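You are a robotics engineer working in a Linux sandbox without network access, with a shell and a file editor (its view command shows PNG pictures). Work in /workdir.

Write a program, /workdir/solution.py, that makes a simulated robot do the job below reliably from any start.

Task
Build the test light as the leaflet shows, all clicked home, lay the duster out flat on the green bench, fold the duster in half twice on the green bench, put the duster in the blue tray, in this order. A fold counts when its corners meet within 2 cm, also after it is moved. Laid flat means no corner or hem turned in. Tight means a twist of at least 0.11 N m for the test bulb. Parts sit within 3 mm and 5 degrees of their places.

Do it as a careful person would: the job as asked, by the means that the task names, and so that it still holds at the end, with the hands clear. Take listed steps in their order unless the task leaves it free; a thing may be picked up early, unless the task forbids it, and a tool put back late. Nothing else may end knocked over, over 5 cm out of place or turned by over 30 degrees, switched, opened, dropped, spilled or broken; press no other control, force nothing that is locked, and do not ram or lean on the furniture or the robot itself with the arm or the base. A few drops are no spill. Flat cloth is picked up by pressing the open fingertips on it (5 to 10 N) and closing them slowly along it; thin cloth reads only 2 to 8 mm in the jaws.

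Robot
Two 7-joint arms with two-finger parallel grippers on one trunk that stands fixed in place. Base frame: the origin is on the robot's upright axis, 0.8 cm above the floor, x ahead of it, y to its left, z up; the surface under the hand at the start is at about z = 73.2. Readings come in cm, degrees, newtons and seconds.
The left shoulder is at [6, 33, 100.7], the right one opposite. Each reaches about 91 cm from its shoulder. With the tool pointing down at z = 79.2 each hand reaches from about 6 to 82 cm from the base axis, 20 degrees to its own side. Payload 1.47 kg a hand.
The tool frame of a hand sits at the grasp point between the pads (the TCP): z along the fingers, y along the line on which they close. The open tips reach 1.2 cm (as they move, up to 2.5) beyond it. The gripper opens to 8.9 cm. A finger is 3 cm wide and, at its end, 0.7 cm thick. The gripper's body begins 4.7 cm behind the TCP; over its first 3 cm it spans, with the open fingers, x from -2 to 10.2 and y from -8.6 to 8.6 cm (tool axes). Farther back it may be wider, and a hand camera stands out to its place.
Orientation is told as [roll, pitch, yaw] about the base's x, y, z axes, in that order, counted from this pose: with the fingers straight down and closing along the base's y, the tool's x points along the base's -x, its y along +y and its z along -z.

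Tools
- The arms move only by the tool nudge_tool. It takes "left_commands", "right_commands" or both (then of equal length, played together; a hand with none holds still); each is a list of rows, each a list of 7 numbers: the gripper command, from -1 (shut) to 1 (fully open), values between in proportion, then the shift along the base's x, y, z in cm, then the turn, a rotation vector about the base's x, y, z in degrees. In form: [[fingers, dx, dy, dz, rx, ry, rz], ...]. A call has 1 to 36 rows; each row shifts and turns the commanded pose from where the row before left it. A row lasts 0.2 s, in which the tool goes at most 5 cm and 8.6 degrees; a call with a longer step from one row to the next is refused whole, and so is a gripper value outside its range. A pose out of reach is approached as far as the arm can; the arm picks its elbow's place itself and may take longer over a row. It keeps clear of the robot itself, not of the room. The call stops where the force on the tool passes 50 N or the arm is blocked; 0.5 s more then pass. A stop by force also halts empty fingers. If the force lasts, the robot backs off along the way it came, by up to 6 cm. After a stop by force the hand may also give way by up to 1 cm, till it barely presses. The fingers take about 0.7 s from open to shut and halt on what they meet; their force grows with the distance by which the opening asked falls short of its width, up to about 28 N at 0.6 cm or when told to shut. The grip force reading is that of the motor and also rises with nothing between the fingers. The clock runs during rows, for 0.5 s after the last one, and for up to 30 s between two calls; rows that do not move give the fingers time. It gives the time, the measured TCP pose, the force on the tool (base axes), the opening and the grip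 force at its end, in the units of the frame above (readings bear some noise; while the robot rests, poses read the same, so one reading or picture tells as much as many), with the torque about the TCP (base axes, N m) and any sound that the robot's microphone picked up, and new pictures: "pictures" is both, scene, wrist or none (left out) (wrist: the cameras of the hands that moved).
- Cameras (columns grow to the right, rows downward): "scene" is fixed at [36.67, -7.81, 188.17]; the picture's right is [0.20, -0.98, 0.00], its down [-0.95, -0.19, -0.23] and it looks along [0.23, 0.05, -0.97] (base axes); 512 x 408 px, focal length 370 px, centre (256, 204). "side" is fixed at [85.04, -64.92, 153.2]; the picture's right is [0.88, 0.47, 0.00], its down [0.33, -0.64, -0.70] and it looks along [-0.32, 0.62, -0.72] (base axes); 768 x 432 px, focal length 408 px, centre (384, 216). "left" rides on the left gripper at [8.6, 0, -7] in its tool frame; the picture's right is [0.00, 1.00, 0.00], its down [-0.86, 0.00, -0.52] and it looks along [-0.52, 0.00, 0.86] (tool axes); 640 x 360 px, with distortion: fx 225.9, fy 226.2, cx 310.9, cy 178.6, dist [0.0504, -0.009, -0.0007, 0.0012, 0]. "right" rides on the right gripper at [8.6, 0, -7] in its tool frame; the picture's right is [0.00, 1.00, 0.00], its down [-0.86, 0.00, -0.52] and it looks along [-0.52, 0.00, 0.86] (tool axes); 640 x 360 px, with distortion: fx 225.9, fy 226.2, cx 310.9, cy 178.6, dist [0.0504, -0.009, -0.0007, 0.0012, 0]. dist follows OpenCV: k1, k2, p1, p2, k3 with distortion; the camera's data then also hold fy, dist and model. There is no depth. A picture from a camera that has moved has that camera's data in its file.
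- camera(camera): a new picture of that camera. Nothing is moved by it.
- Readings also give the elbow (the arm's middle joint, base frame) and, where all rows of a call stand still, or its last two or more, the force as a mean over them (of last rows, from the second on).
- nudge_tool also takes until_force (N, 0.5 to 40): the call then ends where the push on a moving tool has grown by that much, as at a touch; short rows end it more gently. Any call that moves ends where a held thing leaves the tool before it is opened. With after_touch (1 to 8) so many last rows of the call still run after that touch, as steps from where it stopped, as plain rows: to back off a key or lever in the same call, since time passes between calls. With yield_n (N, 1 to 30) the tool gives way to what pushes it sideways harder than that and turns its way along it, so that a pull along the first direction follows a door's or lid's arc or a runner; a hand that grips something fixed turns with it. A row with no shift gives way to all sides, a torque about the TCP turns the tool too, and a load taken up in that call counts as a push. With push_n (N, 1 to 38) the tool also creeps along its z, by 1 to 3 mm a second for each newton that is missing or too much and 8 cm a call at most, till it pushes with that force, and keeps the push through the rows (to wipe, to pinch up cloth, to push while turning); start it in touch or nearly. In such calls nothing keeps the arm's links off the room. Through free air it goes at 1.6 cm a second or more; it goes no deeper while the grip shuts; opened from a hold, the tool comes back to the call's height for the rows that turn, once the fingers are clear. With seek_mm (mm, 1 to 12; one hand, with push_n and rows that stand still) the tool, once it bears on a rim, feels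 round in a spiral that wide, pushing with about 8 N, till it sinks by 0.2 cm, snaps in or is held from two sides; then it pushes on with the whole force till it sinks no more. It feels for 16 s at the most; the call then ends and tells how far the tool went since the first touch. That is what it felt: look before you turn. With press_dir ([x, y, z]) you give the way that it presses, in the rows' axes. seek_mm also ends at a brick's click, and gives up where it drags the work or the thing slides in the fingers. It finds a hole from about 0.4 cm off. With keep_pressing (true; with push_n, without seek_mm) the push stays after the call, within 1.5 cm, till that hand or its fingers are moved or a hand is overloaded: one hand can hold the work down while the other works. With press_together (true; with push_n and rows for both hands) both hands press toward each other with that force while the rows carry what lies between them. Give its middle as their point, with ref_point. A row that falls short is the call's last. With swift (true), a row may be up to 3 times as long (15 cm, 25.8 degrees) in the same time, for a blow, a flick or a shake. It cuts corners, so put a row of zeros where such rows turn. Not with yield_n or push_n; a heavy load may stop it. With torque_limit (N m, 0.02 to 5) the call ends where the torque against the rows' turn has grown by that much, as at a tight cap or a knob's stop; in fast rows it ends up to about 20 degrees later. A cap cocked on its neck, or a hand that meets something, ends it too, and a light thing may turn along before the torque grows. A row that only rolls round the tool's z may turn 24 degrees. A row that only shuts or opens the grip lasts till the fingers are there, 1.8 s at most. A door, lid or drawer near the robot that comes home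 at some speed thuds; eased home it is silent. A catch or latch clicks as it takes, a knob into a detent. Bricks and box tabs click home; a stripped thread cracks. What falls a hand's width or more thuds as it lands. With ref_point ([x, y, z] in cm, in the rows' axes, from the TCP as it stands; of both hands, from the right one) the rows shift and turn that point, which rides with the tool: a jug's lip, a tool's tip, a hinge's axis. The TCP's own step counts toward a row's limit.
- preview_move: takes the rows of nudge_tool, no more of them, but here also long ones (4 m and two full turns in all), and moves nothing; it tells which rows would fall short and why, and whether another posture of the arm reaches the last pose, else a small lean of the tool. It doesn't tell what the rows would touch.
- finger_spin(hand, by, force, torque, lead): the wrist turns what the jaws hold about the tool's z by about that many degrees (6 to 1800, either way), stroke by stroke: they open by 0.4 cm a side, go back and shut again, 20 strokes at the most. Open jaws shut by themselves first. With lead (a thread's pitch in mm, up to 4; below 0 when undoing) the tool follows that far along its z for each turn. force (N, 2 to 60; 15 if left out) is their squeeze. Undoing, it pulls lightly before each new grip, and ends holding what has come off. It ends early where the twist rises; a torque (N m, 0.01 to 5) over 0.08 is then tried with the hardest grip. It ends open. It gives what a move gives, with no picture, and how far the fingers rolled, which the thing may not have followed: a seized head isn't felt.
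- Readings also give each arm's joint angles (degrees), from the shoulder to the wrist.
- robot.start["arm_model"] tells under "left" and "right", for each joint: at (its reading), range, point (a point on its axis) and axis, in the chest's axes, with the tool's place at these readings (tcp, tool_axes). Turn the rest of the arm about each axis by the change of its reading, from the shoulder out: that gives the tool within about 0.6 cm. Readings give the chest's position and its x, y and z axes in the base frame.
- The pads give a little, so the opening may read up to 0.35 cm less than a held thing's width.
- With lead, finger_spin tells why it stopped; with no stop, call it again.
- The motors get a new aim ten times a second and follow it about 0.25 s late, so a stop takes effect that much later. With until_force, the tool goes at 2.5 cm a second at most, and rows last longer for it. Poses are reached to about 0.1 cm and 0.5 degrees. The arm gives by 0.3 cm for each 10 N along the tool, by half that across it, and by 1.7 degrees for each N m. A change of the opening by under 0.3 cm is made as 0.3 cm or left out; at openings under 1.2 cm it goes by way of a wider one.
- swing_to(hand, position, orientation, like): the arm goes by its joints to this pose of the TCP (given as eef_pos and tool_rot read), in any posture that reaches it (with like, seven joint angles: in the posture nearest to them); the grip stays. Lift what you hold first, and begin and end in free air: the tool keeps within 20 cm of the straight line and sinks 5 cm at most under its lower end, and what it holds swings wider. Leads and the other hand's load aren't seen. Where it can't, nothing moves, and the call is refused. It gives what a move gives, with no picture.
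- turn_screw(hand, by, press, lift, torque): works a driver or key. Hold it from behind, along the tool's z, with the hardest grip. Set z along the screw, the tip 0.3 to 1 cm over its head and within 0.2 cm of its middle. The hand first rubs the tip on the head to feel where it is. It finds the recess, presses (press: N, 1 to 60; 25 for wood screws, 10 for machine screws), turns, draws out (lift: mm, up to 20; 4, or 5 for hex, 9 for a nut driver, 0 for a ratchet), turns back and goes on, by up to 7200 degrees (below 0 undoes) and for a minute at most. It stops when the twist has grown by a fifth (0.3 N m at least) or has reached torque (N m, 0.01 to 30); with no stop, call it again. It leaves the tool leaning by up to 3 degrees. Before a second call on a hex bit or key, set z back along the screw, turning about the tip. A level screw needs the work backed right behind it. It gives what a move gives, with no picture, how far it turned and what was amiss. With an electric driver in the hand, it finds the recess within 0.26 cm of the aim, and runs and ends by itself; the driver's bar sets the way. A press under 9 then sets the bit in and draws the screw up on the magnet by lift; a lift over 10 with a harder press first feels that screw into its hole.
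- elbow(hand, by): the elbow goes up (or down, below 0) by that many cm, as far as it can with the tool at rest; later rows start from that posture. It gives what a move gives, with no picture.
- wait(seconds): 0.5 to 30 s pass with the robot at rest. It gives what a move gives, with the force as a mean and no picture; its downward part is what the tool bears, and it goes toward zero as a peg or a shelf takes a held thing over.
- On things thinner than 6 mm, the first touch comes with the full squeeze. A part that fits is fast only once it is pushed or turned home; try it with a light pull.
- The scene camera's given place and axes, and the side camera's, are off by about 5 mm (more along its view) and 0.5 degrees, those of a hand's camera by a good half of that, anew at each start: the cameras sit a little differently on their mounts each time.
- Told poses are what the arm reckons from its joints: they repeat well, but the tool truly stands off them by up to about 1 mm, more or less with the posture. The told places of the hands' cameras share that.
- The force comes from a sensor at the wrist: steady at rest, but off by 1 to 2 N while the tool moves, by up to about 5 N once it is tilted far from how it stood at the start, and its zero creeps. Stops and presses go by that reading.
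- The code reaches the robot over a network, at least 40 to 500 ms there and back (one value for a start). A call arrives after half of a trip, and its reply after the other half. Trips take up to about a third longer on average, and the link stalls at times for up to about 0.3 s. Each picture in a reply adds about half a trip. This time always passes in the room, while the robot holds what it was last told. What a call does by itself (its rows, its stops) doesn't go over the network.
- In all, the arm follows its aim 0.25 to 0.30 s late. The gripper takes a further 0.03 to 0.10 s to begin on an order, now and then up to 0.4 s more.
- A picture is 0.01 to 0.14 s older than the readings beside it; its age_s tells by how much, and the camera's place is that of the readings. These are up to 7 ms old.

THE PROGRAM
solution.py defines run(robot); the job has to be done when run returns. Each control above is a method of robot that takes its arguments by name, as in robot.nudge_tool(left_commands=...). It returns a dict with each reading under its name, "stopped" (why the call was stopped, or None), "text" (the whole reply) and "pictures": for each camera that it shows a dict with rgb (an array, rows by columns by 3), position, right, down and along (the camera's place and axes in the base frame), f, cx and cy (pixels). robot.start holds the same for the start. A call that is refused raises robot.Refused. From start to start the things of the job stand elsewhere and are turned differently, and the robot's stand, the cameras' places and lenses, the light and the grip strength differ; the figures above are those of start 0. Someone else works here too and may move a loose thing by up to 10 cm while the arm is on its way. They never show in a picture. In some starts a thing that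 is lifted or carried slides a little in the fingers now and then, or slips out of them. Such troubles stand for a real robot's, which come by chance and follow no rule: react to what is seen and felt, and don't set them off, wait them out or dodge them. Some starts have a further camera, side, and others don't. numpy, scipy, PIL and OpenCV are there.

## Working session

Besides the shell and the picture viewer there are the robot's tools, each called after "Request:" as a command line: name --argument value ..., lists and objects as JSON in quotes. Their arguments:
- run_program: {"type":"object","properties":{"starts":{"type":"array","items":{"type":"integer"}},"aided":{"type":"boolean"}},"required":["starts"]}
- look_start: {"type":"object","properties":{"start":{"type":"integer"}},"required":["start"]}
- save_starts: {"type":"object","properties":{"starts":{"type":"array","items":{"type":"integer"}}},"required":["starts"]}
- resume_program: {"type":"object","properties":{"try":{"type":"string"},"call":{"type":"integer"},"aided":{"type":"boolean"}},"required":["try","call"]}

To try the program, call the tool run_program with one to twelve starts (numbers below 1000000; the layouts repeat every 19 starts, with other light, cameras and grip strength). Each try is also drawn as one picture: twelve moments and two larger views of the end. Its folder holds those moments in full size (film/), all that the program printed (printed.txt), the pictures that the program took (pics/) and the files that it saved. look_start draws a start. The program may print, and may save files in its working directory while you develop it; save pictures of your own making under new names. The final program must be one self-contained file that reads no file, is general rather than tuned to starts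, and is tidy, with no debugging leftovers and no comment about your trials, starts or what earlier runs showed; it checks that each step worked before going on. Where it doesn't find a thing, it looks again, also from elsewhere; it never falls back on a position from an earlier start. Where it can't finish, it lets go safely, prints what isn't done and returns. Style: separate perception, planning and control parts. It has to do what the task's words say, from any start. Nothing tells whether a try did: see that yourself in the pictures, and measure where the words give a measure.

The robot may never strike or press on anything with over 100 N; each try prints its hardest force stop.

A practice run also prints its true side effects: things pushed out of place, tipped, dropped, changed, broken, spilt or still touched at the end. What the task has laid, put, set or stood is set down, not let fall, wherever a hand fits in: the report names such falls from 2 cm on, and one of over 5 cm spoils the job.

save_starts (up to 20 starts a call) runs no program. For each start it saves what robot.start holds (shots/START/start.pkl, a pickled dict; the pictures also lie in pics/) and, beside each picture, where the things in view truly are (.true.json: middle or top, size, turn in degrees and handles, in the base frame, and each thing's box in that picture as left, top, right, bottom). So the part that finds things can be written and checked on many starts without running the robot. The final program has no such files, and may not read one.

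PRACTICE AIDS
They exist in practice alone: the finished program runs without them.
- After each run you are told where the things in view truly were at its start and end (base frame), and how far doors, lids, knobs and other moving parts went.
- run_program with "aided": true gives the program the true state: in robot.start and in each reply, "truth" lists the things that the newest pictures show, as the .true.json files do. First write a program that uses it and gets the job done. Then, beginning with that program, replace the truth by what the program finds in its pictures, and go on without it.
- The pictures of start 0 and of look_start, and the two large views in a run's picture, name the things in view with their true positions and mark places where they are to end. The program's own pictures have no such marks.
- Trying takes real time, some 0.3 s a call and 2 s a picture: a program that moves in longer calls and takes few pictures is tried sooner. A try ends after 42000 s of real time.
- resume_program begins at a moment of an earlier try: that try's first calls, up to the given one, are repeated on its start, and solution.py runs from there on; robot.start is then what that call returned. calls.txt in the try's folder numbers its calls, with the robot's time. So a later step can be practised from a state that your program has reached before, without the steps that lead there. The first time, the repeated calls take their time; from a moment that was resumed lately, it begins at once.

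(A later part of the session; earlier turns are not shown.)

```bash
cd /workdir && cat src/24_board.py src/70_cell.py src/75_build.py src/90_run.py
```

```text
def find_board(views, low, high, heights, yaws, cell):
    """The pose of the wooden rectangle that is most like the board, and the share of it that is seen."""
    places, best = grid(low, high, cell), (-np.inf, None)
    offsets = grid((-13, -13), (13, 13), cell)
    for height in heights:
        points = at_height(places, height + BOARD_SIZE[2])
        wood, green = (sum(view.sample(view.colours[name], points) for view in views) for name in ("wood", "green"))
        wood, green = (layer / np.maximum(wood + green, 1) for layer in (wood, green))
        for yaw in yaws:
            beyond = np.max(np.abs(offsets @ turn(UP * yaw)[:2, :2]) - BOARD_SIZE[:2] / 2, -1)
            inside = np.clip(0.5 - beyond / cell, 0, 1)
            likeness = (cv2.filter2D(wood, -1, 2 * inside - (beyond < 2.5), borderType=cv2.BORDER_CONSTANT)
                        - cv2.filter2D(green, -1, inside)) / inside.sum()
            index = np.unravel_index(np.argmax(likeness), likeness.shape)
            if likeness[index] > best[0]:
                best = likeness[index], pose_of(at_height(places[index], height), turn(UP * yaw))
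    return best[::-1]


def match_rims(view, pieces, reach):
    """The shift in pixels from where the rims should be in the view to where they are, and how well they match."""
    left, top, width, height = window = view.window(np.concatenate(pieces), 4)
    tops = [piece[piece[:, 2] > RIM_TOP - 0.01] for piece in pieces]
    template = 0.45 * view.silhouette(pieces, window) + 0.55 * view.silhouette(tops, window)
    if np.sum(template * cut_out(view.unhidden, window)) <= 0.97 * template.sum():
        return np.zeros(2), 0
    area = cut_out(view.rgb[..., 2], (left - reach, top - reach, width + 2 * reach, height + 2 * reach))
    match = cv2.matchTemplate(area.astype(np.float32), cv2.GaussianBlur(template, (0, 0), 0.8), cv2.TM_CCOEFF_NORMED)
    _, best, _, (x, y) = cv2.minMaxLoc(match[1:-1, 1:-1])
    before, at, after = np.stack([match[y + 1, x:x + 3], match[y:y + 3, x + 1]], 1)
    return np.array([x, y]) + 1 - reach + (after - before) / np.maximum(4 * at - 2 * (before + after), 1e-6), best


def calibrate(views, told_mount):
    """Fits the board's pose and the camera's mount to the rims in one hand's views, and corrects the views."""
    tools = [view.tool for view in views]

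    def place(guess):
        board, mount = pose_of(guess[:3], turn(UP * guess[3])), told_mount @ pose_of(guess[4:7], turn(guess[7:]))
        for view, tool in zip(views, tools):
            view.tool = inverse(board) @ tool
            view.pose = view.tool @ mount
        return board, mount

    def misses(guess):
        place(guess)
        return np.concatenate([view.project(point) - pixel for view, point, pixel in sightings] + [guess[4:]]) / 0.3

    guess = np.zeros(10)
    for reach in (18, 6, 3):
        place(guess)
        sightings = []
        for view, (part, pieces) in itertools.product(views, RIMS.items()):
            shift, match = match_rims(view, pieces, reach)
            point = at_height(part.seat[:3, 3], RIM_TOP)
            if match > 0.6:
                sightings.append((view, point, view.project(point) + shift))
        if len(sightings) < min(3 * len(views), 12):
            raise Mishap("the board's seats aren't seen clearly")
        guess = optimize.least_squares(misses, guess, loss="soft_l1", f_scale=2).x
    if np.median(np.abs(misses(guess))) > 2:
        raise Mishap("the pictures of the board disagree")
    return place(guess)


class Workcell:
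    """Both hands at the bench, with what they have seen of it. One hand works while the other is parked."""

    def __init__(self, link):
        self.link = link
        self.left, self.right = self.hands = Hand(link, "left"), Hand(link, "right")
        self.scene, self.parked = None, []

    def other(self, hand):
        return self.right if hand is self.left else self.left

    def rounds(self, count):
        """Counts the rounds of a step, as long as there is time for the job."""
        for number in range(count):
            if self.link.reading["clock"] > TIME_LIMIT:
                raise Failure("the job takes too long")
            yield number

    def find_bench(self):
        """Finds the board roughly, which sets the work frame, and parks both hands."""
        for shift in ((0, 0, 0), (-6, 0, 4), (14, 0, 0)):
            for hand in self.hands if any(shift) else ():
                hand.move(shifted(hand.aim, shift))
            picture = self.link.call("camera", camera="scene")["pictures"]["scene"]
            views = [hand.view() for hand in self.hands] + [View(picture, View.told_pose(picture))]
            frame, share = find_board(views, (15, -65), (100, 65), USUAL_BENCH_HEIGHT + np.arange(-3, 4), range(-45, 46, 3), 0.5)
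            if share > 0.45:
                break
        else:
            raise Failure("the test light's board is nowhere to be seen")
        for hand, view in zip(self.hands, views):
            hand.frame, view.tool = frame, inverse(frame) @ view.tool
        for view in views:
            view.pose = inverse(frame) @ view.pose
        self.scene = Scene(views)
        for hand in (self.right, self.left):
            self.park(hand)

    def park(self, hand):
        if hand not in self.parked:
            space = self.scene.space()
            hand.travel(space, space.parking(hand))
            self.parked.append(hand)

    def use(self, hand):
        """Gets the other hand out of the way and this one ready."""
        self.park(self.other(hand))
        self.parked = [self.other(hand)]
        for attempt in range(3):
            if not hand.is_calibrated:
                try:
                    self.calibrate(hand, attempt)
                except Mishap as mishap:
                    print(f"Finding the board with the {hand.side} hand: {mishap}")
        if not hand.is_calibrated:
            raise Failure("the board can't be measured")
        return hand

    def look(self, hand, points, distance, direction=UP, roll=None):
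        """A view of the points through the hand's camera."""
        space = self.scene.space()
        for roll in (roll, 0, 80, -80):
            with suppress(NoWay):
                hand.travel(space, space.viewpoint(hand, points, distance, direction, roll), FULL_OPENING)
                hand.rest()
                return hand.view()
        raise Mishap("there is no clear way for the hand's camera")

    def calibrate(self, hand, attempt):
        """Measures the board's place for this hand, and its camera's mount, from two far and five near views."""
        top, outward = BOARD[1::2], hand.outward((0, 0)) + 50 * attempt
        views = [self.look(hand, top * [2, 1.5, 1], 29, roll=-40 + 30 * attempt)]
        board, share = find_board(views, (-22, -28), (22, 28), [0], range(-8, 9), 0.25)
        if share < 0.35:
            raise Mishap("the board isn't where it seemed to be")
        hand.frame, views[0].tool = hand.frame @ board, inverse(board) @ views[0].tool
        for distance, roll, side, slant in ((28, 40, 180, 0.35), (17, 110, 90, 0.5), (17, 55, 180, 0.5), (17, 0, 0, 0),
                                            (17, -55, -90, 0.5), (17, -110, 180, 0.5)):
            views.append(self.look(hand, top, distance, at_height(heading(outward + side) * slant, 1), roll))
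        board, hand.mount = calibrate(views, hand.told_mount)
        hand.frame, hand.is_calibrated = hand.frame @ board, True
        if not self.other(hand).is_calibrated:
            self.other(hand).frame = hand.frame

    def survey(self, hand, wide=False):
        """Looks the bench over for the loose parts and the clutter."""
        xs, ys = ((-13, 3, 18), (-26, -4, 18, 38)) if wide else ((-11, 12), (-9, 15))
        patches = [slab(20, 30, 0, 1) + (x, y, 0) for row, x in enumerate(xs) for y in ys[::1 - 2 * (row % 2)]]
        views = []
        for patch in patches:
            try:
                views.append(self.look(hand, patch, 27))
            except Mishap as mishap:
                print(f"Looking the bench over: {mishap}")
        if not views:
            raise Mishap("the bench can't be looked over")
        self.scene.update(views, (-30, ys[0] - 17), (xs[-1] + 12, ys[-1] + 17))


class Builder:
    """Fits the parts of the test light, one after another."""

    def __init__(self, cell):
        self.cell, self.scene, self.sounds = cell, cell.scene, cell.link.sounds
        reaches = [length(hand.shoulder[:2] - HOLDER.seat[:2, 3]) for hand in cell.hands]
        self.main = cell.left if reaches[0] < reaches[1] and reaches[1] > 64 else cell.right
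        self.hand, self.doubted, self.heard = cell.use(self.main), [], 0

    def fit(self, part):
        """Works on the part until it is home. One that twice won't click is taken out of its seat and set in again."""
        just_seated, tries = False, 0
        for _ in self.cell.rounds(16):
            try:
                if not just_seated or part in (RING, BULB):
                    self.locate(part)
                just_seated = False
                if is_in_seat(part, self.scene.poses[part]) and tries < 2:
                    tries += 1
                    self.secure(part)
                    return
                if part is BULB and tries:
                    break
                just_seated, tries = self.advance(part), 0
            except Mishap as mishap:
                print(f"The {part.name}: {mishap}; looking again.")
                self.hand.let_go()
        raise Failure(f"the {part.name} can't be fitted")

    def locate(self, part):
        """Looks closely where the part should be and, if it isn't there, ever more widely."""
        searches = ((None, False), (self.hand, False), (self.hand, True), (self.cell.other(self.hand), True))
        for hand, wide in searches:
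            if hand:
                self.hand = self.cell.use(hand)
                self.cell.survey(hand, wide)
            if part in self.scene.poses and self.inspect(part):
                return
        raise Failure(f"the {part.name} is nowhere to be seen")

    def inspect(self, part):
        """Takes close views until it is clear how the part lies. False if it isn't there."""
        pose, views = self.scene.poses[part], []
        on_board = support(part.middle(pose)) > 0
        for side in (None, 0, 180, 90, -90):
            middle = part.middle(pose)
            if not side:
                toward = bearing(pose[:3, 2]) if abs(pose[2, 2]) < 0.7 else self.hand.outward(middle) + 180
            direction = UP if side is None else at_height(heading(toward + side), 1)
            around = slab(*[part.size.max() + 1] * 2, -1, 1) + middle
            try:
                views.append(self.cell.look(self.hand, around, 12.5 + part.size.max() * 0.7, direction))
            except Mishap:
                continue
            finder = self.scene.finder(part, views)
            if on_board and len(views) == 1:
                continue
            if is_in_seat(part, pose):
                seated = finder.refine(pose, resting=False, stride=0.2)
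                if is_in_seat(part, seated) and finder.quality(seated) > 0.6:
                    self.scene.poses[part] = seated
                    return True
            resting, margin = finder.fit(middle)
            if len(views) > 1 and (on_board or finder.quality(resting) < 0.75):
                free = max((finder.refine(finder.refine(guess), resting=False) for guess in (pose, resting)), key=finder.overlap)
                if finder.overlap(free) > 1.05 * finder.overlap(resting):
                    resting, margin = free, 1
            pose = resting
            if finder.quality(pose) < 0.4:
                return False
            top_is_known = len(views) > 2 or not part.is_marked or finder.marks(pose) > 0.3
            if len(views) > 1 and top_is_known and margin > 0.025 and finder.quality(pose) > 0.7:
                break
        self.scene.poses[part] = pose
        return bool(views) and finder.quality(pose) > 0.55

    def advance(self, part):
        """Brings the part one step nearer to its seat with whichever hand can, and tells whether it is in it now."""
        hand, plan = next(((hand, plan) for hand, plan in self.options(part) if plan is not None), (None, None))
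        if plan is None:
            del self.scene.poses[part]
            raise Mishap("there is no way to take it")
        if hand is not self.hand:
            self.hand = self.cell.use(hand)
        elif isinstance(plan, Transfer):
            return self.carry(part, plan)
        else:
            self.drag(part, *plan)
        return False

    def options(self, part):
        """Hands, each with what it can do for the part or with None, the most useful first."""
        hands = self.hand, self.cell.other(self.hand)
        planners = [TransferPlanner(self.scene, hand, part, self.scene.poses[part]) for hand in hands]
        for next_hand, planner in itertools.product((self.main, self.cell.other(self.main)), planners):
            yield planner.hand, planner.step(next_hand)
        for hand in hands:
            yield hand, plan_drag(self.scene, hand, part)
        for planner in planners:
            yield planner.hand, next(planner.relocations(self.main), None)

    def drag(self, part, start, end):
        hand = self.hand
        hand.travel(self.scene.space(), raised(start, 3), 0)
        hand.rest()
        hand.touch(start, 0.3, 0.3)
        hand.bear(4)
        hand.nudge((end - start)[:3, 3], count=8)
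        hand.move(raised(hand.pose, 3), step=1)
        self.scene.poses[part] = shifted(self.scene.poses[part], (end - start)[:3, 3] / 2)

    def carry(self, part, transfer):
        """Takes the part, sets it down and tells whether that was in its seat. If it won't go there, it is put back."""
        hand, space = self.hand, self.scene.space(without=[part])
        self.take(part, transfer)
        load = apply(inverse(transfer.grip), part.skin[::4])
        for goal, into_seat in ((transfer.goal, transfer.into_seat), (transfer.start, False)):
            place, depth = goal @ transfer.grip, part.seat_depth * into_seat
            hand.travel(space, raised(place, depth + 1.5), load=load)
            hand.rest()
            self.check_grip(transfer)
            self.heard = len(self.sounds)
            if self.set_down(part, place, into_seat):
                self.check_grip(transfer)
                hand.fingers(hand.opening + 0.4, *[transfer.width + 0.9] * 2)
                self.scene.poses[part] = goal
                hand.move(raised(hand.pose, 3.5), step=1.5)
                return into_seat
            hand.move(raised(hand.pose, 3), step=1.5)
        raise Mishap("it can't be set down")

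    def take(self, part, transfer):
        """Grips the part and lifts it. A last look may call that off once, if the part seems to have moved."""
        hand, pick = self.hand, transfer.start @ transfer.grip
        hand.travel(self.scene.space(), raised(pick, 3.5), transfer.opening)
        hand.rest()
        finder = self.scene.finder(part, [hand.view()])
        pose = finder.refine(transfer.start, stride=0.2)
        has_moved = finder.quality(pose) < 0.35 or length((pose @ transfer.grip - pick)[:3, 3]) > 0.5
        if has_moved and not any(length(part.middle(transfer.start) - place) < 0.3 for place in self.doubted):
            self.doubted.append(part.middle(transfer.start))
            raise Mishap("it has moved")
        if hand.touch(pick, 0, 0.3, force=5, step=0.5) > 0.3:
            raise Mishap("the fingers met something")
        hand.fingers(transfer.width + 0.4, 0, 0)
        self.check_grip(transfer)
        hand.move(raised(pick, 3.5), step=1.5)

    def check_grip(self, transfer):
        if not 0.72 * transfer.width < self.hand.opening < transfer.width + 0.35:
            raise Mishap("it isn't in the fingers")

    def set_down(self, part, place, into_seat):
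        """Lowers the held part until it bears, and tells whether it got to its place."""
        hand, enough = self.hand, {RING: 0.75, BULB: 1.1}.get(part, 0.36)
        height = hand.touch(place, 1, 0.3, force=2.5)
        if not into_seat:
            return height < 1.2
        for spiral in (4, 8):
            if height > enough:
                hand.fingers(0, 0, 0, push=10, seek_mm=spiral)
                before, height = height, hand.pose[2, 3] - place[2, 3]
                if before - height > 0.5 * part.seat_depth:
                    return height > -0.7
        return -0.7 < height < enough

    def secure(self, part):
        """Clicks or screws home a part that stands in its seat."""
        self.hand = self.cell.use(self.main)
        if part is BULB:
            self.screw_in()
        elif part is not RING:
            self.press_home(part)
        self.scene.poses[part] = TIGHT_BULB if part is BULB else part.seat
        self.scene.fitted.append(part)
        self.heard = len(self.sounds)

    def last_catch(self, since=0):
        """How a catch was last heard to go."""
        return ([None] + self.sounds[since:])[-1]

    def press_home(self, part):
        """Sets the fingertips on the part's top and pushes until it has clicked."""
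        hand, opening = self.hand, 1.4 * (part is HOLDER)
        press = plan_press(self.scene.space([part], board=False), hand, apply(part.seat, UP * part.size[2]), opening)
        hand.travel(self.scene.space(), raised(press, 2), opening)
        hand.rest()
        if not -0.45 < hand.touch(press, 0.6, 0.3) < 0.55:
            raise Mishap("it doesn't stand in its seat")
        hand.bear(41, until=lambda: self.last_catch(self.heard) == "snap")
        hand.bear(3)
        hand.move(raised(hand.pose, 2.5), step=1.5)
        if self.last_catch(self.heard) != "snap":
            raise Mishap("it didn't click home")

    def screw_in(self):
        """Turns the bulb stroke by stroke until it resists a firm twist, and leaves the holder's catch shut."""
        hand = self.hand
        globe, lowest = apply(BULB.seat, UP * GLOBE_HEIGHT), TIGHT_BULB[2, 3] + GLOBE_HEIGHT
        globe[2] = np.clip(apply(self.scene.poses[BULB], UP * GLOBE_HEIGHT)[2], lowest, globe[2])
        stroke = plan_stroke(self.scene.space(without=[BULB]), hand, globe)
        middle, angle = stroke[len(stroke) // 2], 8 * (len(stroke) - 1)
        self.centre_bulb(globe, stroke)
        for _ in self.cell.rounds(1100 // angle + 4):
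            self.grip_bulb(globe, stroke[0], 16)
            height = hand.pose[2, 3]
            stop = hand.nudge(-UP * BULB_PITCH * angle / 360, -UP * angle, len(stroke) - 1, torque_limit=0.08)
            globe[2] = max(globe[2] - height + hand.pose[2, 3], lowest)
            self.release_bulb()
            self.latch_holder(middle)
            if "torque" in stop:
                is_tight = self.wring(globe, middle)
                if self.latch_holder(middle) and is_tight:
                    hand.move(raised(hand.pose, 4), step=1.5)
                    return
        raise Mishap("it doesn't get tight")

    def centre_bulb(self, globe, stroke):
        """Rights a bulb that leans in the holder by turning the loosely closed fingers round it."""
        hand, ends = self.hand, globe_grip(globe + 0.2 * UP, stroke[[-1, 0]])
        hand.travel(self.scene.space(), ends[0], 8)
        hand.fingers(7, 6, 5.4, 4.9, 4.9)
        hand.nudge(twist=UP * 8 * (len(stroke) - 1), count=len(stroke) - 1)

    def grip_bulb(self, globe, rotation, push, until=lambda: False):
        hand = self.hand
        hand.move(globe_grip(globe, rotation))
        hand.rest()
        hand.fingers(4.8, 0, 0)
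        if abs(hand.opening - 2 * GLOBE_RADIUS) > 0.5:
            raise Mishap("it isn't in the fingers")
        hand.bear(push, until)

    def release_bulb(self):
        self.hand.bear(0)
        self.hand.fingers(6, 6)

    def wring(self, globe, rotation):
        """Turns the bulb on in small steps, and tells whether it took clearly more twist than counts as tight."""
        self.grip_bulb(globe, rotation, 24)
        twists = [0]
        while len(twists) < 13 and sum(twists[-2:]) < 3.2 * TIGHT_TWIST:
            self.hand.nudge(twist=-UP * 2.5)
            twists.append(self.hand.twist)
        self.release_bulb()
        return np.mean(twists[-2:]) > 1.3 * TIGHT_TWIST

    def latch_holder(self, rotation):
        """Turning the bulb may spring the holder's catch. This shuts it, with the fingertips on the skirt ring."""
        over_ring = apply(RING.seat, UP * (RING.size[2] + 1.8))
        for angle in (0, 40, -40):
            if self.last_catch() == "pop":
                self.grip_bulb(over_ring, turn(UP * angle) @ rotation, 41, until=lambda: self.last_catch() == "snap")
                self.release_bulb()
        return self.last_catch() == "snap"


def do_job(cell, to_do):
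    """Works through the job and strikes each finished step off the list."""
    cell.find_bench()
    for hand in (cell.right, cell.left):
        cell.use(hand)
    builder = Builder(cell)
    for part in KIT:
        builder.fit(part)
        to_do.pop(0)
    Folder(cell).finish()
    to_do.pop(0)


def run(robot):
    cell = Workcell(Link(robot))
    to_do = [f"fit the {part.name}" for part in KIT] + ["lay the duster flat, fold it twice and put it in the tray"]
    try:
        do_job(cell, to_do)
    except (Failure, Mishap) as trouble:
        print(f"Stopped because {trouble}. Not done: {'; '.join(to_do)}.")
    for hand in cell.hands if cell.scene else ():
        try:
            hand.let_go()
            cell.park(hand)
        except Mishap as mishap:
            print(f"The {hand.side} hand isn't parked: {mishap}.")
```

```bash
cd /workdir && cat src/60_hand.py src/50_grasp.py
```

```text
# ======================================================================================
# Control
# ======================================================================================


class Link:
    """The connection to the robot; it keeps the newest readings and the sounds of catches."""

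    def __init__(self, robot):
        self.robot, self.reading, self.sounds = robot, robot.start, []

    def call(self, name, **arguments):
        try:
            reply = getattr(self.robot, name)(**arguments)
        except self.robot.Refused as refusal:
            raise Refusal(f"{name} was refused: {refusal}") from None
        if "left_eef_pos" in reply:
            self.reading = reply
        heard = " ".join(line for line in reply["text"].splitlines() if line.startswith("heard"))
        self.sounds += re.findall("snap|pop", heard.replace("click", "snap"))
        return reply


class Team:
    """One hand, or both in step. Stations and rows are lists with an entry for each hand."""

    def __init__(self, *hands):
        self.hands, self.link = hands, hands[0].link

    @property
    def poses(self):
        return np.array([hand.pose for hand in self.hands])

    def play(self, rows, push=0, **options):
        """Plays the rows, pressing down with that push, and tells why they were stopped, if they were."""
        if push:
            options.update(push_n=push, press_dir=[0, 0, -1])
        for first in range(0, len(rows), 36):
            commands = {f"{hand.side}_commands": list(own) for hand, own in zip(self.hands, zip(*rows[first:first + 36]))}
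            stop = self.link.call("nudge_tool", **commands, **options)["stopped"]
            for hand in self.hands if stop or push else ():
                hand.commanded = None
            if stop:
                return stop
        return ""

    def leg(self, start, end, step, least=1):
        """The stations on the way from one to the next."""
        count = max(len(hand.way(*ends, step, least)) for hand, *ends in zip(self.hands, start, end))
        return list(zip(*(hand.way(*ends, step, count) for hand, *ends in zip(self.hands, start, end))))

    def follow(self, path, openings, **options):
        """Plays a row, with its opening, from each station of the path to the next."""
        for hand, end in zip(self.hands, path[-1]):
            hand.commanded = hand.frame @ end
        return self.play([[hand.row(*ends, opening) for hand, *ends in zip(self.hands, start, end)]
                          for start, end, opening in zip(path, path[1:], openings)], **options)

    def move(self, *stations, opening=None, step=4.5, **options):
        """Sets the opening, then moves straight through the stations. An unasked stop is a mishap.

        The move goes on if a held thing seems to be lost, since that is also felt when the fingertips leave a surface.
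        """
        for _ in range(4):
            path = [[hand.aim for hand in self.hands]] * (1 + any(opening not in (None, hand.asked) for hand in self.hands))
            for station in stations:
                path += self.leg(path[-1], station, step)
            stop = self.follow(path, [opening] * len(path), **options)
            if "left the tool" not in stop:
                break
            misses = length((path - self.poses)[..., :3, 3]).sum(1)
            stations = path[np.argmin(misses[:-1]) + 1:]
        if stop and not ("until_force" in options and "asked" in stop):
            raise Mishap(stop)
        return stop

    def glide(self, stations, openings, step):
        """Moves straight through the stations, while the fingers pass smoothly through an opening for each."""
        path, widths = [[hand.aim for hand in self.hands]], [self.hands[0].asked]
        for station, opening in zip(stations, openings):
            leg = self.leg(path[-1], station, step, max(abs(opening - widths[-1]) / 1.3, 1))
            path, widths = path + leg, widths + list(np.linspace(widths[-1], opening, len(leg) + 1)[1:])
        stop = self.follow(path, widths[1:])
        if stop or length((self.poses - path[-1])[:, :3, 3]).max() > 1:
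            raise Mishap(stop or "the arm falls short")

    def slide(self, stations):
        """Comes down to the first station, and slides through the others under a light push."""
        self.move(stations[0], step=2.5)
        force_error = np.clip(max(hand.read("wrist_force")[2] for hand in self.hands), 0, 5)
        path = [stations[0]] * 6 + [poses for start, end in zip(stations, stations[1:]) for poses in self.leg(start, end, 2)]
        self.follow(path, [None] * len(path), push=4.5 + force_error)

    def fingers(self, *openings, **options):
        """Drives the fingers through the openings, a row each."""
        return self.play([[hand.row(np.eye(4), np.eye(4), opening) for hand in self.hands] for opening in openings], **options)


class Hand:
    """Moves one hand and takes pictures with its camera, all in the work frame."""

    def __init__(self, link, side):
        self.link, self.side = link, side
        self.arm = Arm(link.robot.start, side)
        self.frame = np.eye(4)
        self.asked = FULL_OPENING
        self.told_mount = inverse(self.pose) @ View.told_pose(link.robot.start["pictures"][side])
        self.mount = self.told_mount
        self.commanded, self.is_calibrated = None, False
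        self.force_zero = self.torque_zero = np.zeros(3)

    def read(self, name):
        return np.array(self.link.reading[f"{self.side}_{name}"])

    @property
    def pose(self):
        rotation = Rotation.from_euler("xyz", self.read("tool_rot"), degrees=True).as_matrix() @ TOOL_DOWN
        return inverse(self.frame) @ pose_of(self.read("eef_pos"), rotation)

    @property
    def aim(self):
        """The pose that the next row starts from."""
        if self.commanded is not None and length(self.commanded[:3, 3] - self.read("eef_pos")) < 0.25:
            return inverse(self.frame) @ self.commanded
        return self.pose

    @property
    def opening(self):
        return float(self.read("gripper_width"))

    @property
    def shoulder(self):
        return apply(inverse(self.frame), self.arm.shoulder)

    def outward(self, point):
        return bearing(np.asarray(point)[..., :2] - self.shoulder[:2])

    def way(self, start, end, step, least=1):
        """Poses from start to end, turning the wrist the way round that keeps it off its stops."""
        ends = []
        for pose in (start, end):
            (azimuth, lean), middle = azimuth_and_lean(pose), self.outward(pose[:3, 3])
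            ends.append(np.r_[pose[:3, 3], middle + wrap(azimuth - middle), lean])
        change = ends[1] - ends[0]
        count = int(np.ceil(max(least, length(change[:3]) / step, (abs(change[3]) + length(change[4:])) / 8.4)))
        return [pose_of(s[:3], attitude(s[3], s[4:])) for s in np.linspace(*ends, count + 1)[1:]]

    def row(self, start, end, opening=None):
        """One row of a move, in the robot's axes."""
        if opening is not None:
            self.asked = opening
        shift = self.frame[:3, :3] @ (end[:3, 3] - start[:3, 3])
        twist = self.frame[:3, :3] @ turn_vector(end[:3, :3] @ start[:3, :3].T)
        return [float(v) for v in (np.clip(2 * self.asked / FULL_OPENING - 1, -1, 1), *shift, *twist)]

    def move(self, *stations, **options):
        return Team(self).move(*([station] for station in stations), **options)

    def fingers(self, *openings, **options):
        return Team(self).fingers(*openings, **options)

    def nudge(self, shift=(0, 0, 0), twist=(0, 0, 0), count=1, **options):
        """Shifts and turns the commanded pose by so much in all, in `count` rows."""
        step = pose_of(np.divide(shift, count), turn(np.divide(twist, count)))
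        if self.commanded is not None:
            before = inverse(self.frame) @ self.commanded
            self.commanded = self.frame @ pose_of(before[:3, 3] + shift, turn(twist) @ before[:3, :3])
        return Team(self).play([[self.row(np.eye(4), step)]] * count, **options)

    def swing(self, pose, posture):
        """Goes to the pose by the joints."""
        target, self.commanded = self.frame @ pose, None
        angles = Rotation.from_matrix(target[:3, :3] @ TOOL_DOWN).as_euler("xyz", degrees=True)
        reply = self.link.call("swing_to", hand=self.side, position=target[:3, 3].tolist(),
                               orientation=angles.tolist(), like=posture.tolist())
        if reply["stopped"]:
            raise Mishap(reply["stopped"])
        self.commanded = target

    def travel(self, space, goal, opening=None, load=None):
        """Goes to the goal by a way that is clear of the obstacles, and arrives with that opening."""
        try:
            self.follow(space, space.route(self, goal, opening or self.opening, load, direct=True), load)
        except Refusal:
            self.follow(space, space.route(self, goal, opening or self.opening, load, direct=False), load)
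        if not np.allclose(self.aim, goal) or opening not in (None, self.asked):
            self.move(goal, opening=opening, step=2.5)

    def follow(self, space, stops, load):
        """Goes up to the first stop and swings on to the others, or goes there straight if the swing is refused."""
        if not np.allclose(stops[0][0], self.aim):
            self.move(stops[0][0], step=3)
        for pose, posture in stops[1:]:
            try:
                self.swing(pose, posture)
            except Refusal:
                straight = self.arm.follow(self.read("joint angles"), self.frame @ np.array(self.way(self.aim, pose, 2)))
                if not space.passable(self, straight, self.opening, 1.2, load):
                    raise
                self.move(pose)
                if length((self.pose - pose)[:3, 3]) > 1:
                    raise

    def raise_elbow(self):
        """Brings the arm back to its usual posture if it has drifted from it."""
        if abs(self.read("joint angles")[2]) > 15:
            self.link.call("elbow", hand=self.side, by=10)

    def rest(self):
        """Lets the arm settle in free air, and takes the force felt there as zero."""
        self.link.call("wait", seconds=0.5)
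        self.force_zero, self.torque_zero = self.read("wrist_force"), self.read("ft_torque")

    @property
    def force(self):
        return (self.read("wrist_force") - self.force_zero) @ self.frame[:3, :3]

    @property
    def twist(self):
        """The torque that resists a clockwise turn."""
        return (self.read("ft_torque") - self.torque_zero)[2]

    def touch(self, pose, beyond, doubt=np.inf, force=3.0, step=0.2):
        """Goes down slowly to the pose and a little beyond, and tells how far above the pose something was touched.

        The force reading wavers in motion, so a touch more than `doubt` above the pose counts only if it repeats.
        """
        before = np.inf
        while True:
            self.move(raised(pose, -beyond), step=step, until_force=force)
            height = self.pose[2, 3] - pose[2, 3]
            if height < doubt or height > before - 0.1:
                return height
            before = height

    def bear(self, force, until=lambda: False):
        """Pushes straight down with that force, in steps that allow for the arm's give."""
        for _ in range(12):
            felt = self.force
            if until() or abs(force - felt[2]) < 2 and length(felt[:2]) < 2.5:
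                return
            arm = self.pose[:3, 3] - self.shoulder
            give = (length(arm[:2]) * UP - arm[2] * unit(arm * [1, 1, 0])) * length(arm[:2]) / ARM_STIFFNESS
            change = np.clip(force - felt[2], -18, 9 if felt[2] < 16 else 4)
            self.nudge(at_height(felt / 30, 0) - give * change, count=3)

    def let_go(self):
        """Sets down whatever the hand may hold, opens it a little and lifts it clear."""
        if self.asked == 0 and self.opening > 0.12:
            with suppress(Mishap):
                self.rest()
                self.touch(raised(self.pose, -self.pose[2, 3]), 0, doubt=0, step=0.5)
            self.fingers(*[self.opening + 1.3] * 2)
        if self.pose[2, 3] < 13:
            with suppress(Mishap):
                self.move(raised(self.pose, 3), step=1)

    def camera_model(self):
        """The hand's camera in the tool frame, with the fingers open."""
        return View(self.link.robot.start["pictures"][self.side], self.mount, np.eye(4), FULL_OPENING)

    def view(self):
        picture = self.link.call("camera", camera=self.side)["pictures"][self.side]
        tool = inverse(self.frame) @ View.told_pose(picture) @ inverse(self.told_mount)
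        return View(picture, tool @ self.mount, tool, self.opening)


@dataclass
class Transfer:
    """How one hand takes a part and sets it down elsewhere."""

    start: np.ndarray
    goal: np.ndarray
    grip: np.ndarray  # The tool's pose in the part's frame.
    width: float
    opening: float
    into_seat: bool


def closing_lines(part, pose):
    """The nearly level directions in which the jaws can close on the part, each with its width."""
    axes = pose[:3, :3].T
    if not part.is_round:
        lines = list(zip(axes, part.size))
    elif abs(axes[2, 2]) > 0.85:
        lines = [(unit(np.cross(axes[2], at_height(heading(angle), 0))), part.size[0]) for angle in range(0, 180, 15)]
    else:
        across = unit(np.cross(axes[2], UP))
        lines = [(across, part.size[0]), (axes[2], part.size[2])]
        if part is BULB:
            lines = [(turn(axes[2] * roll) @ across, part.size[0]) for roll in (0, 18, -18, 30, -30)]
    return [(side * line, width) for line, width in lines for side in (1, -1) if abs(line[2]) < 0.52]


class TransferPlanner:
    """Plans the next step that brings a part nearer to its seat."""

    PITCHES = (0, 8, -8, 16, -16, 24, -24, 33, -33, 45, 52, 57, 61)

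    def __init__(self, scene, hand, part, pose):
        self.scene, self.hand, self.part, self.pose = scene, hand, part, pose
        self.space = scene.space(without=[part])

    def progress(self, next_hand):
        """Straight into the seat if the part is upright; else stood up or, from upside down, laid down. Or None."""
        tilt, axis = tilt_of(self.pose), self.pose[:3, 2]
        transfer = self.search(lambda line: [axis], None) if tilt < 40 or self.part is BULB else None
        if transfer or tilt < 10 or self.part is BULB:
            return transfer
        if tilt > 130:
            return self.search(lambda line: [np.cross(line, axis), np.cross(axis, line)], self.free_spots(next_hand))
        return self.search(lambda line: [axis], self.free_spots(next_hand))

    def relocations(self, next_hand):
        """Transfers that only move the part to another spot, or turn it round there."""
        for spot in self.free_spots(next_hand):
            transfer = self.search(lambda line: [UP], [spot])
            if transfer and np.abs(apply(transfer.goal, self.part.corners) - apply(self.pose, self.part.corners)).max() > 1:
                yield transfer

    def step(self, next_hand):
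        """A transfer that is progress, or else one after which the next hand can make progress. Or None."""
        return self.progress(next_hand) or next(
            (transfer for transfer in self.relocations(next_hand)
             if TransferPlanner(self.scene, next_hand, self.part, transfer.goal).progress(next_hand)), None)

    def free_spots(self, next_hand):
        """A few roomy places on the bench, within easy reach of the hand that is to go on from there."""
        places = grid((self.scene.low[0] + 5, -14), (19, 32), 1.5).reshape(-1, 2)
        places = places[support(places) == 0]
        footprints = cKDTree(self.space.points[:, :2])
        behind = places - heading(next_hand.outward(places)) * np.array([6, 12])[:, None, None]
        costs = (length(places - self.pose[:2, 3]) / 30 - np.minimum(footprints.query(places)[0], 7)
                 - np.minimum(footprints.query(behind)[0].min(0), 7) / 2 + np.maximum(self.scene.low[0] + 14 - places[:, 0], 0) / 3)
        for hand in (self.hand, next_hand):
            costs += np.maximum(np.abs(length(places - hand.shoulder[:2]) - 54) - 10, 0) / 3
        spots = []
        for place in places[np.argsort(costs)]:
            if len(spots) < 5 and footprints.query(place)[0] > 3.5 and all(length(place - spot) > 6 for spot in spots):
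                spots.append(place)
        return [(spot, self.righting_costs(next_hand, spot)) for spot in spots]

    def righting_costs(self, hand, spot):
        """How hard it is to stand up a part that lies on the spot, for each direction in which its foot may point."""
        yaws = range(0, 360, 15)
        picks = np.array([tips_at(at_height(spot, 1.5), attitude(yaw, heading(yaw) * 57)) for yaw in yaws])
        costs = np.maximum(*(self.space.strain(hand, raised(picks, dz)) for dz in (0, 4)))
        gaps = self.space.clearance(picks, self.part.size[0] + 1.8)
        costs += np.where(gaps > 0.5, 2 * np.maximum(2 - gaps, 0), np.inf)
        return dict(zip(yaws, costs + 3 * np.isinf(np.roll(costs, 1) + np.roll(costs, -1))))

    def pad_pose(self, rotation, width, upward, floor, offset=0.0, lift=0.0):
        """The tool pose that grips the part with the pads clear of its support, both now and when `upward` is up.

        Also tells how far inside the pads' edges the part's grip point lies.
        """
        corners, line = apply(self.pose, self.part.corners), rotation[:, 1]
        height = self.part.grip_height if tilt_of(self.pose) < 130 else self.part.size[2] - self.part.grip_height
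        point = apply(self.pose, UP * height)
        point += line * ((self.part.middle(self.pose) - point) @ line)
        tips = point + rotation @ [offset, 0, 1.3 - lift]
        for direction, gap in ((UP, 0.15 + lift), (upward, floor)):
            lowest = tips @ direction - np.abs(direction @ rotation[:, :2]) @ [PAD_HALF_WIDTH, width / 2 + 1.4]
            tips += direction * max((corners @ direction).min() + gap - lowest, 0)
        across, _, along = (tips - point) @ rotation
        return tips_at(tips, rotation, width), min(along, PAD_HALF_WIDTH - abs(across))

    def clear_pick(self, rotation, width, upward, floor, least_depth):
        """The best pose, opening and cost of a grip in this attitude, or None if no such grip is clear."""
        best = None
        for lift, offset, slack in itertools.product((0, 0.35, 0.7), (0, 0.6, -0.6, 1.1, -1.1, 1.42, -1.42), (1.8, 0.9)):
            pick, depth = self.pad_pose(rotation, width, upward, floor, offset, lift)
            cost = 2 * max(0.9 - depth, 0) + 1.5 * abs(offset) + lift + 1.8 - slack
            if depth > least_depth and (best is None or cost < best[2]):
                gap = self.space.clearance([raised(pick, dz) for dz in (0, 1.5, 3.5)], width + slack).min()
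                cost += 4 * max(0.8 - gap, 0)
                if gap > 0.15 and (best is None or cost < best[2]):
                    best = pick, width + slack, cost
        return best

    def goals(self, righting, spots):
        """Poses in which the part may be set down after that turn, each with a cost."""
        part, rotation = self.part, righting @ self.pose[:3, :3]
        if spots is None:
            first = bearing(part.seat[:3, 0]) - bearing(rotation[:, 0])
            return [(pose_of(part.seat[:3, 3], turn(UP * (first + yaw)) @ rotation), 0)
                    for yaw in range(0, 360, 15 if part.is_round else 180)]
        goals, lies = [], abs(rotation[2, 2]) < 0.5
        for rank, (spot, yaws) in enumerate(spots):
            for yaw, cost in yaws.items():
                turned = turn(UP * (yaw - bearing(-rotation[:, 2]))) @ rotation
                place = at_height(spot - turned[:2, 2] * part.size[2] / 2, -(part.corners @ turned[2]).min())
                goals.append((pose_of(place, turned), 0.5 * rank + (cost if lies else 0)))
        return goals

    def search(self, stance, spots):
        """The best transfer to one of the spots, or into the seat if there are none.

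        `stance` gives, for a closing line, the directions that may point up afterwards.
        """
        floor = self.part.seat_floor if spots is None else min(0.15, self.part.grip_height - 1.5)
        least_depth = 0.75 * (spots is None and self.part is BULB)  # A globe shifts in a shallower grip.
        attitudes = []
        for (line, width), pitch in itertools.product(closing_lines(self.part, self.pose), self.PITCHES):
            fingers = turn(line * pitch) @ unit(line * line[2] - UP)
            for upward in stance(line):
                lean = np.degrees(np.arccos(np.clip(-fingers @ upward, -1, 1)))
                if abs(line @ upward) < 0.52 and lean < (26 if spots is None and self.part is not BULB else 62):
                    rotation = np.column_stack([np.cross(line, fingers), line, fingers])
                    cost = (abs(pitch) + lean) / (12 if spots is None else 30) + 3 * abs(line[2])
                    attitudes.append(((rotation, width, upward, floor), cost))
        if not attitudes:
            return None
        picks = np.array([self.pad_pose(*grip)[0] for grip, _ in attitudes])
        efforts = np.maximum(*(self.space.strain(self.hand, raised(picks, dz)) for dz in (0, 4)))
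        efforts += [cost for _, cost in attitudes]
        stack = [HOLDER, RING, BULB]
        room = self.scene.space(stack if self.part in stack else [self.part], board=False) if spots is None else self.space
        best, lowest = None, np.inf
        for index in np.argsort(efforts):
            grip = attitudes[index][0]
            found = efforts[index] + 0.5 < lowest and self.clear_pick(*grip, least_depth)
            if not found:
                continue
            pick, opening, cost = found
            goals = self.goals(Rotation.align_vectors([UP], [grip[2]])[0].as_matrix(), spots)
            places = np.array([goal @ inverse(self.pose) @ pick for goal, _ in goals]).reshape(-1, 4, 4)
            costs = [efforts[index] + cost + extra for _, extra in goals]
            options = np.stack([places, raised(places, 2), raised(places, 4)], 1)
            choice, cost = room.best(self.hand, options, costs, grip[1] + 0.9, 0.2, 0.8, lowest)
            if choice is not None:
                best = Transfer(self.pose, goals[choice][0], inverse(self.pose) @ pick, grip[1], opening, spots is None)
                lowest = cost
        return best


def plan_drag(scene, hand, part):
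    """From where to where the closed fingertips can drag a hemmed-in part by its top, or None."""
    space, pose = scene.space(without=[part]), scene.poses[part]
    points = apply(pose, part.skin)
    top = points[points[:, 2] > points[:, 2].max() - 0.1].mean(0)
    options, costs = [], []
    for angle, offset, flip in itertools.product(range(0, 360, 15), (0, 1.2), (0, 180)):
        way = at_height(heading(angle), 0)
        gaps = [space.tree.query(points + way * far)[0].min() for far in (0, 0.4, 1, 2)]
        if gaps == sorted(gaps) and gaps[0] < 3 and top[0] + 2 * way[0] > min(top[0], scene.low[0] + 7):
            press = tips_at(top + way * offset, attitude(angle + flip))
            options.append([press, shifted(press, way * (1.8 - offset)), raised(press, 3)])
            costs.append(offset + 3 * (2 + gaps[0] - gaps[-1]))
    choice, _ = space.best(hand, options, costs, 0, 0.15, 0.5)
    return None if choice is None else options[choice][:2]


def plan_press(space, hand, point, opening):
    """A pose with the fingertips on the point, upright or leaning sideways so that their edge stays level."""
    poses, costs = [], []
    for azimuth, lean in itertools.product(range(0, 360, 15), (0, 8, -8, 16, -16)):
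        side = heading(azimuth + 90)
        edge = at_height(side * 0.5 * np.sign(lean), np.radians(abs(lean)) * (0.7 + opening / 2))
        poses.append(tips_at(point + edge, attitude(azimuth, side * lean), opening))
        costs.append(abs(lean) / 5)
    poses = np.array(poses)
    choice, _ = space.best(hand, np.stack([poses, raised(poses, 2)], 1), costs, opening, 0.4)
    if choice is None:
        raise Mishap("the hand can't get at the part to press it")
    return poses[choice]


def plan_stroke(space, hand, globe):
    """The attitudes of the longest clockwise turn that the hand can make round the bulb's globe, 8 degrees apart."""
    outward = hand.outward(globe)
    for lean in (0, 8, 16, 24):
        rotations = turn(np.arange(136, -137, -8)[:, None] * UP) @ attitude(outward, heading(outward) * lean)
        poses = globe_grip(globe, rotations)
        free = np.isfinite(space.strain(hand, raised(poses, 1))) & (space.clearance(raised(poses, -1), 6.5) > 0.5)
        runs, count = ndimage.label(free)
        longest = runs == np.argmax(np.bincount(runs)[1:]) + 1 if count else free
        if longest.sum() > 14:
            return rotations[longest]
    raise Mishap("the hand has no room to turn the bulb")


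def globe_grip(globe, rotation):
    return tips_at(globe + 1.4 * rotation[..., 2], rotation, 2 * GLOBE_RADIUS)
```

```bash
cd /workdir && cat dev/hooks.py dev/w1.py dev/w2.py dev/x1.py dg.sh; cat dev/res2.py
```

```text
# ---------------- dev hooks ----------------
import os,time,json,glob,pickle
np.set_printoptions(precision=2,suppress=True,linewidth=190)
_T0=time.time(); _LOG=open('log.txt','w') if 'runs' in os.getcwd() else None
def log(*a): print('%4.0f'%(time.time()-_T0),*a,file=_LOG,flush=True)
def start_id(): return int(os.getcwd().split('start')[-1].split('_')[0])
def shot_truth(i):
    T={}
    for f in glob.glob(f'/workdir/shots/{i}/pics/*.true.json'):
        for t in json.load(open(f))['things']:
            if t['name']=='blue tray' and 'top' not in t: continue
            T[t['name']]=t
    return T
def true_frame(T):
    b=T['green bench']; return pose_of(b['top'],turn(UP*(b['yaw']+90)))@pose_of([-12.5,18.5,0])
TRUTH={}; _N=[0]; LIMIT=[1500]
_call=Link.call
def _logged(self,name,**kw):
    _N[0]+=1
    if _N[0]==1: LIMIT.append(time.time())
    if time.time()-LIMIT[1]>LIMIT[0]: raise TimeoutError('watchdog')
    try: r=_call(self,name,**kw)
    except Mishap as e: log('   #',_N[0],e); raise
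    for t in r.get('truth') or []:
        if t['name']=='blue tray' and 'top' not in t: continue
        TRUTH[t['name']]=t
    if r.get('stopped') and 'asked' not in r['stopped'] and 'seek_mm' not in kw: log('   #',_N[0],name,'STOPPED',r['stopped'])
    return r
Link.call=_logged
_V=[0]
def keep(v,tag,**extra):
    os.makedirs('v',exist_ok=True)
    d=dict(png=cv2.imencode('.png',v.rgb[...,::-1])[1],f=v.focal[0],fy=v.focal[1],cx=v.centre[0],cy=v.centre[1],dist=v.distortion,pose=v.pose,tool=v.tool,opening=v.opening,truth=dict(TRUTH),call=_N[0],**extra)
    pickle.dump(d,open('v/%03d_%s.pkl'%(_V[0],tag),'wb')); _V[0]+=1
def loadv(f):
    d=pickle.load(open(f,'rb')); d['rgb']=cv2.imdecode(d['png'],1)[...,::-1]; v=View(d,d['pose'],d['tool'],d['opening']); v.d=d; return v
def extra(r): return ' | '.join(l.split('; the commanded')[0] for l in r['text'].split('\n') if not l.startswith(('left_','right_','chest','clock','right joints','left joints','stops so far')))
def fix_start(robot):
    """resume support"""
    d=pickle.load(open(f'/workdir/shots/{start_id()%19}/start.pkl','rb'))
    if 'arm_model' not in robot.start or robot.start.get('clock',1)>0:
        r=robot.wait(seconds=1); r['arm_model']=d['arm_model']
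        r['pictures']={c:robot.camera(camera=c)['pictures'][c] for c in('left','right','scene')}
        robot.start=r
def rig(robot):
    fix_start(robot)
    L=Link(robot); T=shot_truth(start_id()); F=true_frame(T); TRUTH.update(T)
    l,r=Hand(L,'left'),Hand(L,'right'); l.frame=r.frame=F
    for h in (l,r): h.asked=0 if h.read('grasp_force')>8 else h.opening
    for t in robot.start.get('truth') or []:
        if t['name']!='blue tray': TRUTH[t['name']]=t
    return L,l,r,F
def tipp(p,R,w): return pose_of(np.array(p,float)-R[:,2]*tip_reach(w),R)
def heard(r): return ' '.join(l for l in r['text'].split('\n') if l.startswith('heard'))
TN={HOLDER:'bulb holder',RING:'skirt ring',BULB:'test bulb',SWITCH:'switch module',FUSE:'fuse bridge',PROBE:'probe terminal',NEON:'pilot neon'}
RESUME=None; LIMIT[0]=2700
_run=run
def run(robot):
    try:
        if not RESUME: return _run(robot)
        c=load_state(robot,'/workdir/runs/'+RESUME+'.state')
        if c.folder: f=Folder.__new__(Folder); f.cell,f.scene,f.hand=c,c.scene,c.left; f.misses=0; f.is_hem_bent=False; f.__dict__.update(c.folder)
        else:
            b=Builder(c)
            for p in KIT:
                if p not in c.scene.fitted: b.fit(p)
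            f=Folder(c)
        f.finish()
    except Exception as e: log('EXC',repr(e),[(f.name,f.lineno) for f in traceback.extract_tb(e.__traceback__) if f.name!='g'][-6:])
class Done(Exception): pass
_l=Folder.look
def look(f):
    d=_l(f)
    if f.folds and not is_folded(d,f.folds): raise Done
    return d
Folder.look=look
LIMIT[0]=3300
_lg=Hand.let_go; _M=[0]
def lg(h):
    _M[0]+=_TOP[0]>0
    if _M[0]>8: raise Done
    _lg(h)
Hand.let_go=lg
LIMIT[0]=1300
def shot(f,tag,z=8):
    L=f.cell.link; F=f.hand.frame; c=np.mean([h.pose[:3,3] for h in f.lay.hands],0)-[0,0,z]; ims=[]
    for cam in ('side','left'):
        try: p=L.robot.camera(camera=cam)['pictures'][cam]; _N[0]+=1
        except L.robot.Refused: _N[0]+=1; ims.append(np.zeros((200,200,3),np.uint8)); continue
        v=View(p,inverse(F)@View.told_pose(p)); n=140 if cam=='side' else 330
        ims.append(cv2.resize(cv2.getRectSubPix(v.rgb[...,::-1].copy(),(n,n),tuple(v.project(c)) if cam=='side' else (311,170)),(200,200),interpolation=cv2.INTER_AREA))
    cv2.imwrite('shot%03d_%s.png'%(_N[0],tag),np.hstack(ims))
class Done(Exception): pass
STOP=9
_l=Folder.look
def look(f):
    d=_l(f); G=gaps(f.hand.frame)
    if len(f.folds)>=STOP or f.folds and not is_folded(d,f.folds): raise Done
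    return d
Folder.look=look
RESUME=None
def vary(k): pass
def run(robot):
    try:
        vary(start_id())
        if robot.start['clock']>1:
            c=load_state(robot,'/workdir/runs/'+RESUME[start_id()]+'.state'); f=Folder.__new__(Folder); f.cell,f.scene,f.hand=c,c.scene,c.left; f.misses=0; f.is_hem_bent=False; f.__dict__.update(c.folder)
            f.finish()
        else: c=Workcell(Link(robot)); c.find_bench(); c.use(c.right); Folder(c).finish()
    except Done: pass
    except Exception as e: log('EXC',repr(e),[(f.name,f.lineno) for f in traceback.extract_tb(e.__traceback__) if f.name!='g'][-6:])
QUIT=[True]
_lg=Hand.let_go
def lg(h):
    if QUIT[0]: raise Done
    _lg(h)
Hand.let_go=lg
#!/bin/bash
# one line per run: cloth digest
for d in /workdir/runs/$1*; do echo -n "$(basename $d | sed 's/.*start//')($(( $(basename $d | sed 's/.*start//') % 19 ))) $(grep -c STATE $d/log.txt)p $(grep STATE $d/log.txt | tail -1 | awk '{print $NF}') $(grep -c ' f0 ' $d/log.txt)f0: "; sed -n '/ folder /,$p' $d/log.txt | grep -E " look .* f[12] | scoop |PRINT|EXC|STOPPED|heard" | awk '{ if ($2=="look") printf "%s=%s%s|", $5,$6,($8=="0"?"!":""); else if ($2=="scoop") printf "[%s%s]|",$5,($6~/^y/?"":" "$6); else { $1=""; printf "{%s}|", substr($0,2,70)} }' | sed 's/PRINT //g; s/The duster: //g; s/; looking again.//g' | tr '|' '\n' | uniq | tr '\n' ' ' | cut -c1-${2:-420}; echo; done
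import sys,glob,re,numpy as np,ast
np.set_printoptions(precision=1,suppress=True,linewidth=200,sign=' ',floatmode='fixed')
for d in sorted(sum((glob.glob('runs/%s_*'%a) for a in sys.argv[1:]),[])):
    B=None
    for l in open(d+'/log.txt'):
        if '  plan ' in l and 'grip' not in l: plan=l.split('plan ')[1].split()[0]
        if ' scoop ' in l: sc=l.split(' z')[-1].strip()
        if ' hem #' in l and 'true' in l:
            X=[np.array(ast.literal_eval(x)) for x in re.findall(r'\[\[.*?\]\]',l)]; he='hem%+.1f err%+.1f'%(X[0][:,0].mean(),X[0][:,0].mean()-X[1][:,0].mean()) if len(X)>1 else ''
        if ' look ' in l and '[[' in l:
            f=int(l.split()[4][1]); C=np.array(ast.literal_eval(l[l.index('[['):l.index(']]')+2])).T
            if f==1: B=C; oh=l.split()[-1]
            elif B is not None:
                s=np.sign(C[:,1].mean()); top=s*B[:,1]<0; m=C[~top].mean(0)
                print(d[5:].replace('_start',' '),plan.ljust(17),l.split()[5],'over',s*(C[top,1]-m[1]),'low',abs(C[~top,1]-m[1])[:1],'side',C[top,0]-m[0],'z',C[top,2],oh,'scoop',sc,he); B=None
```

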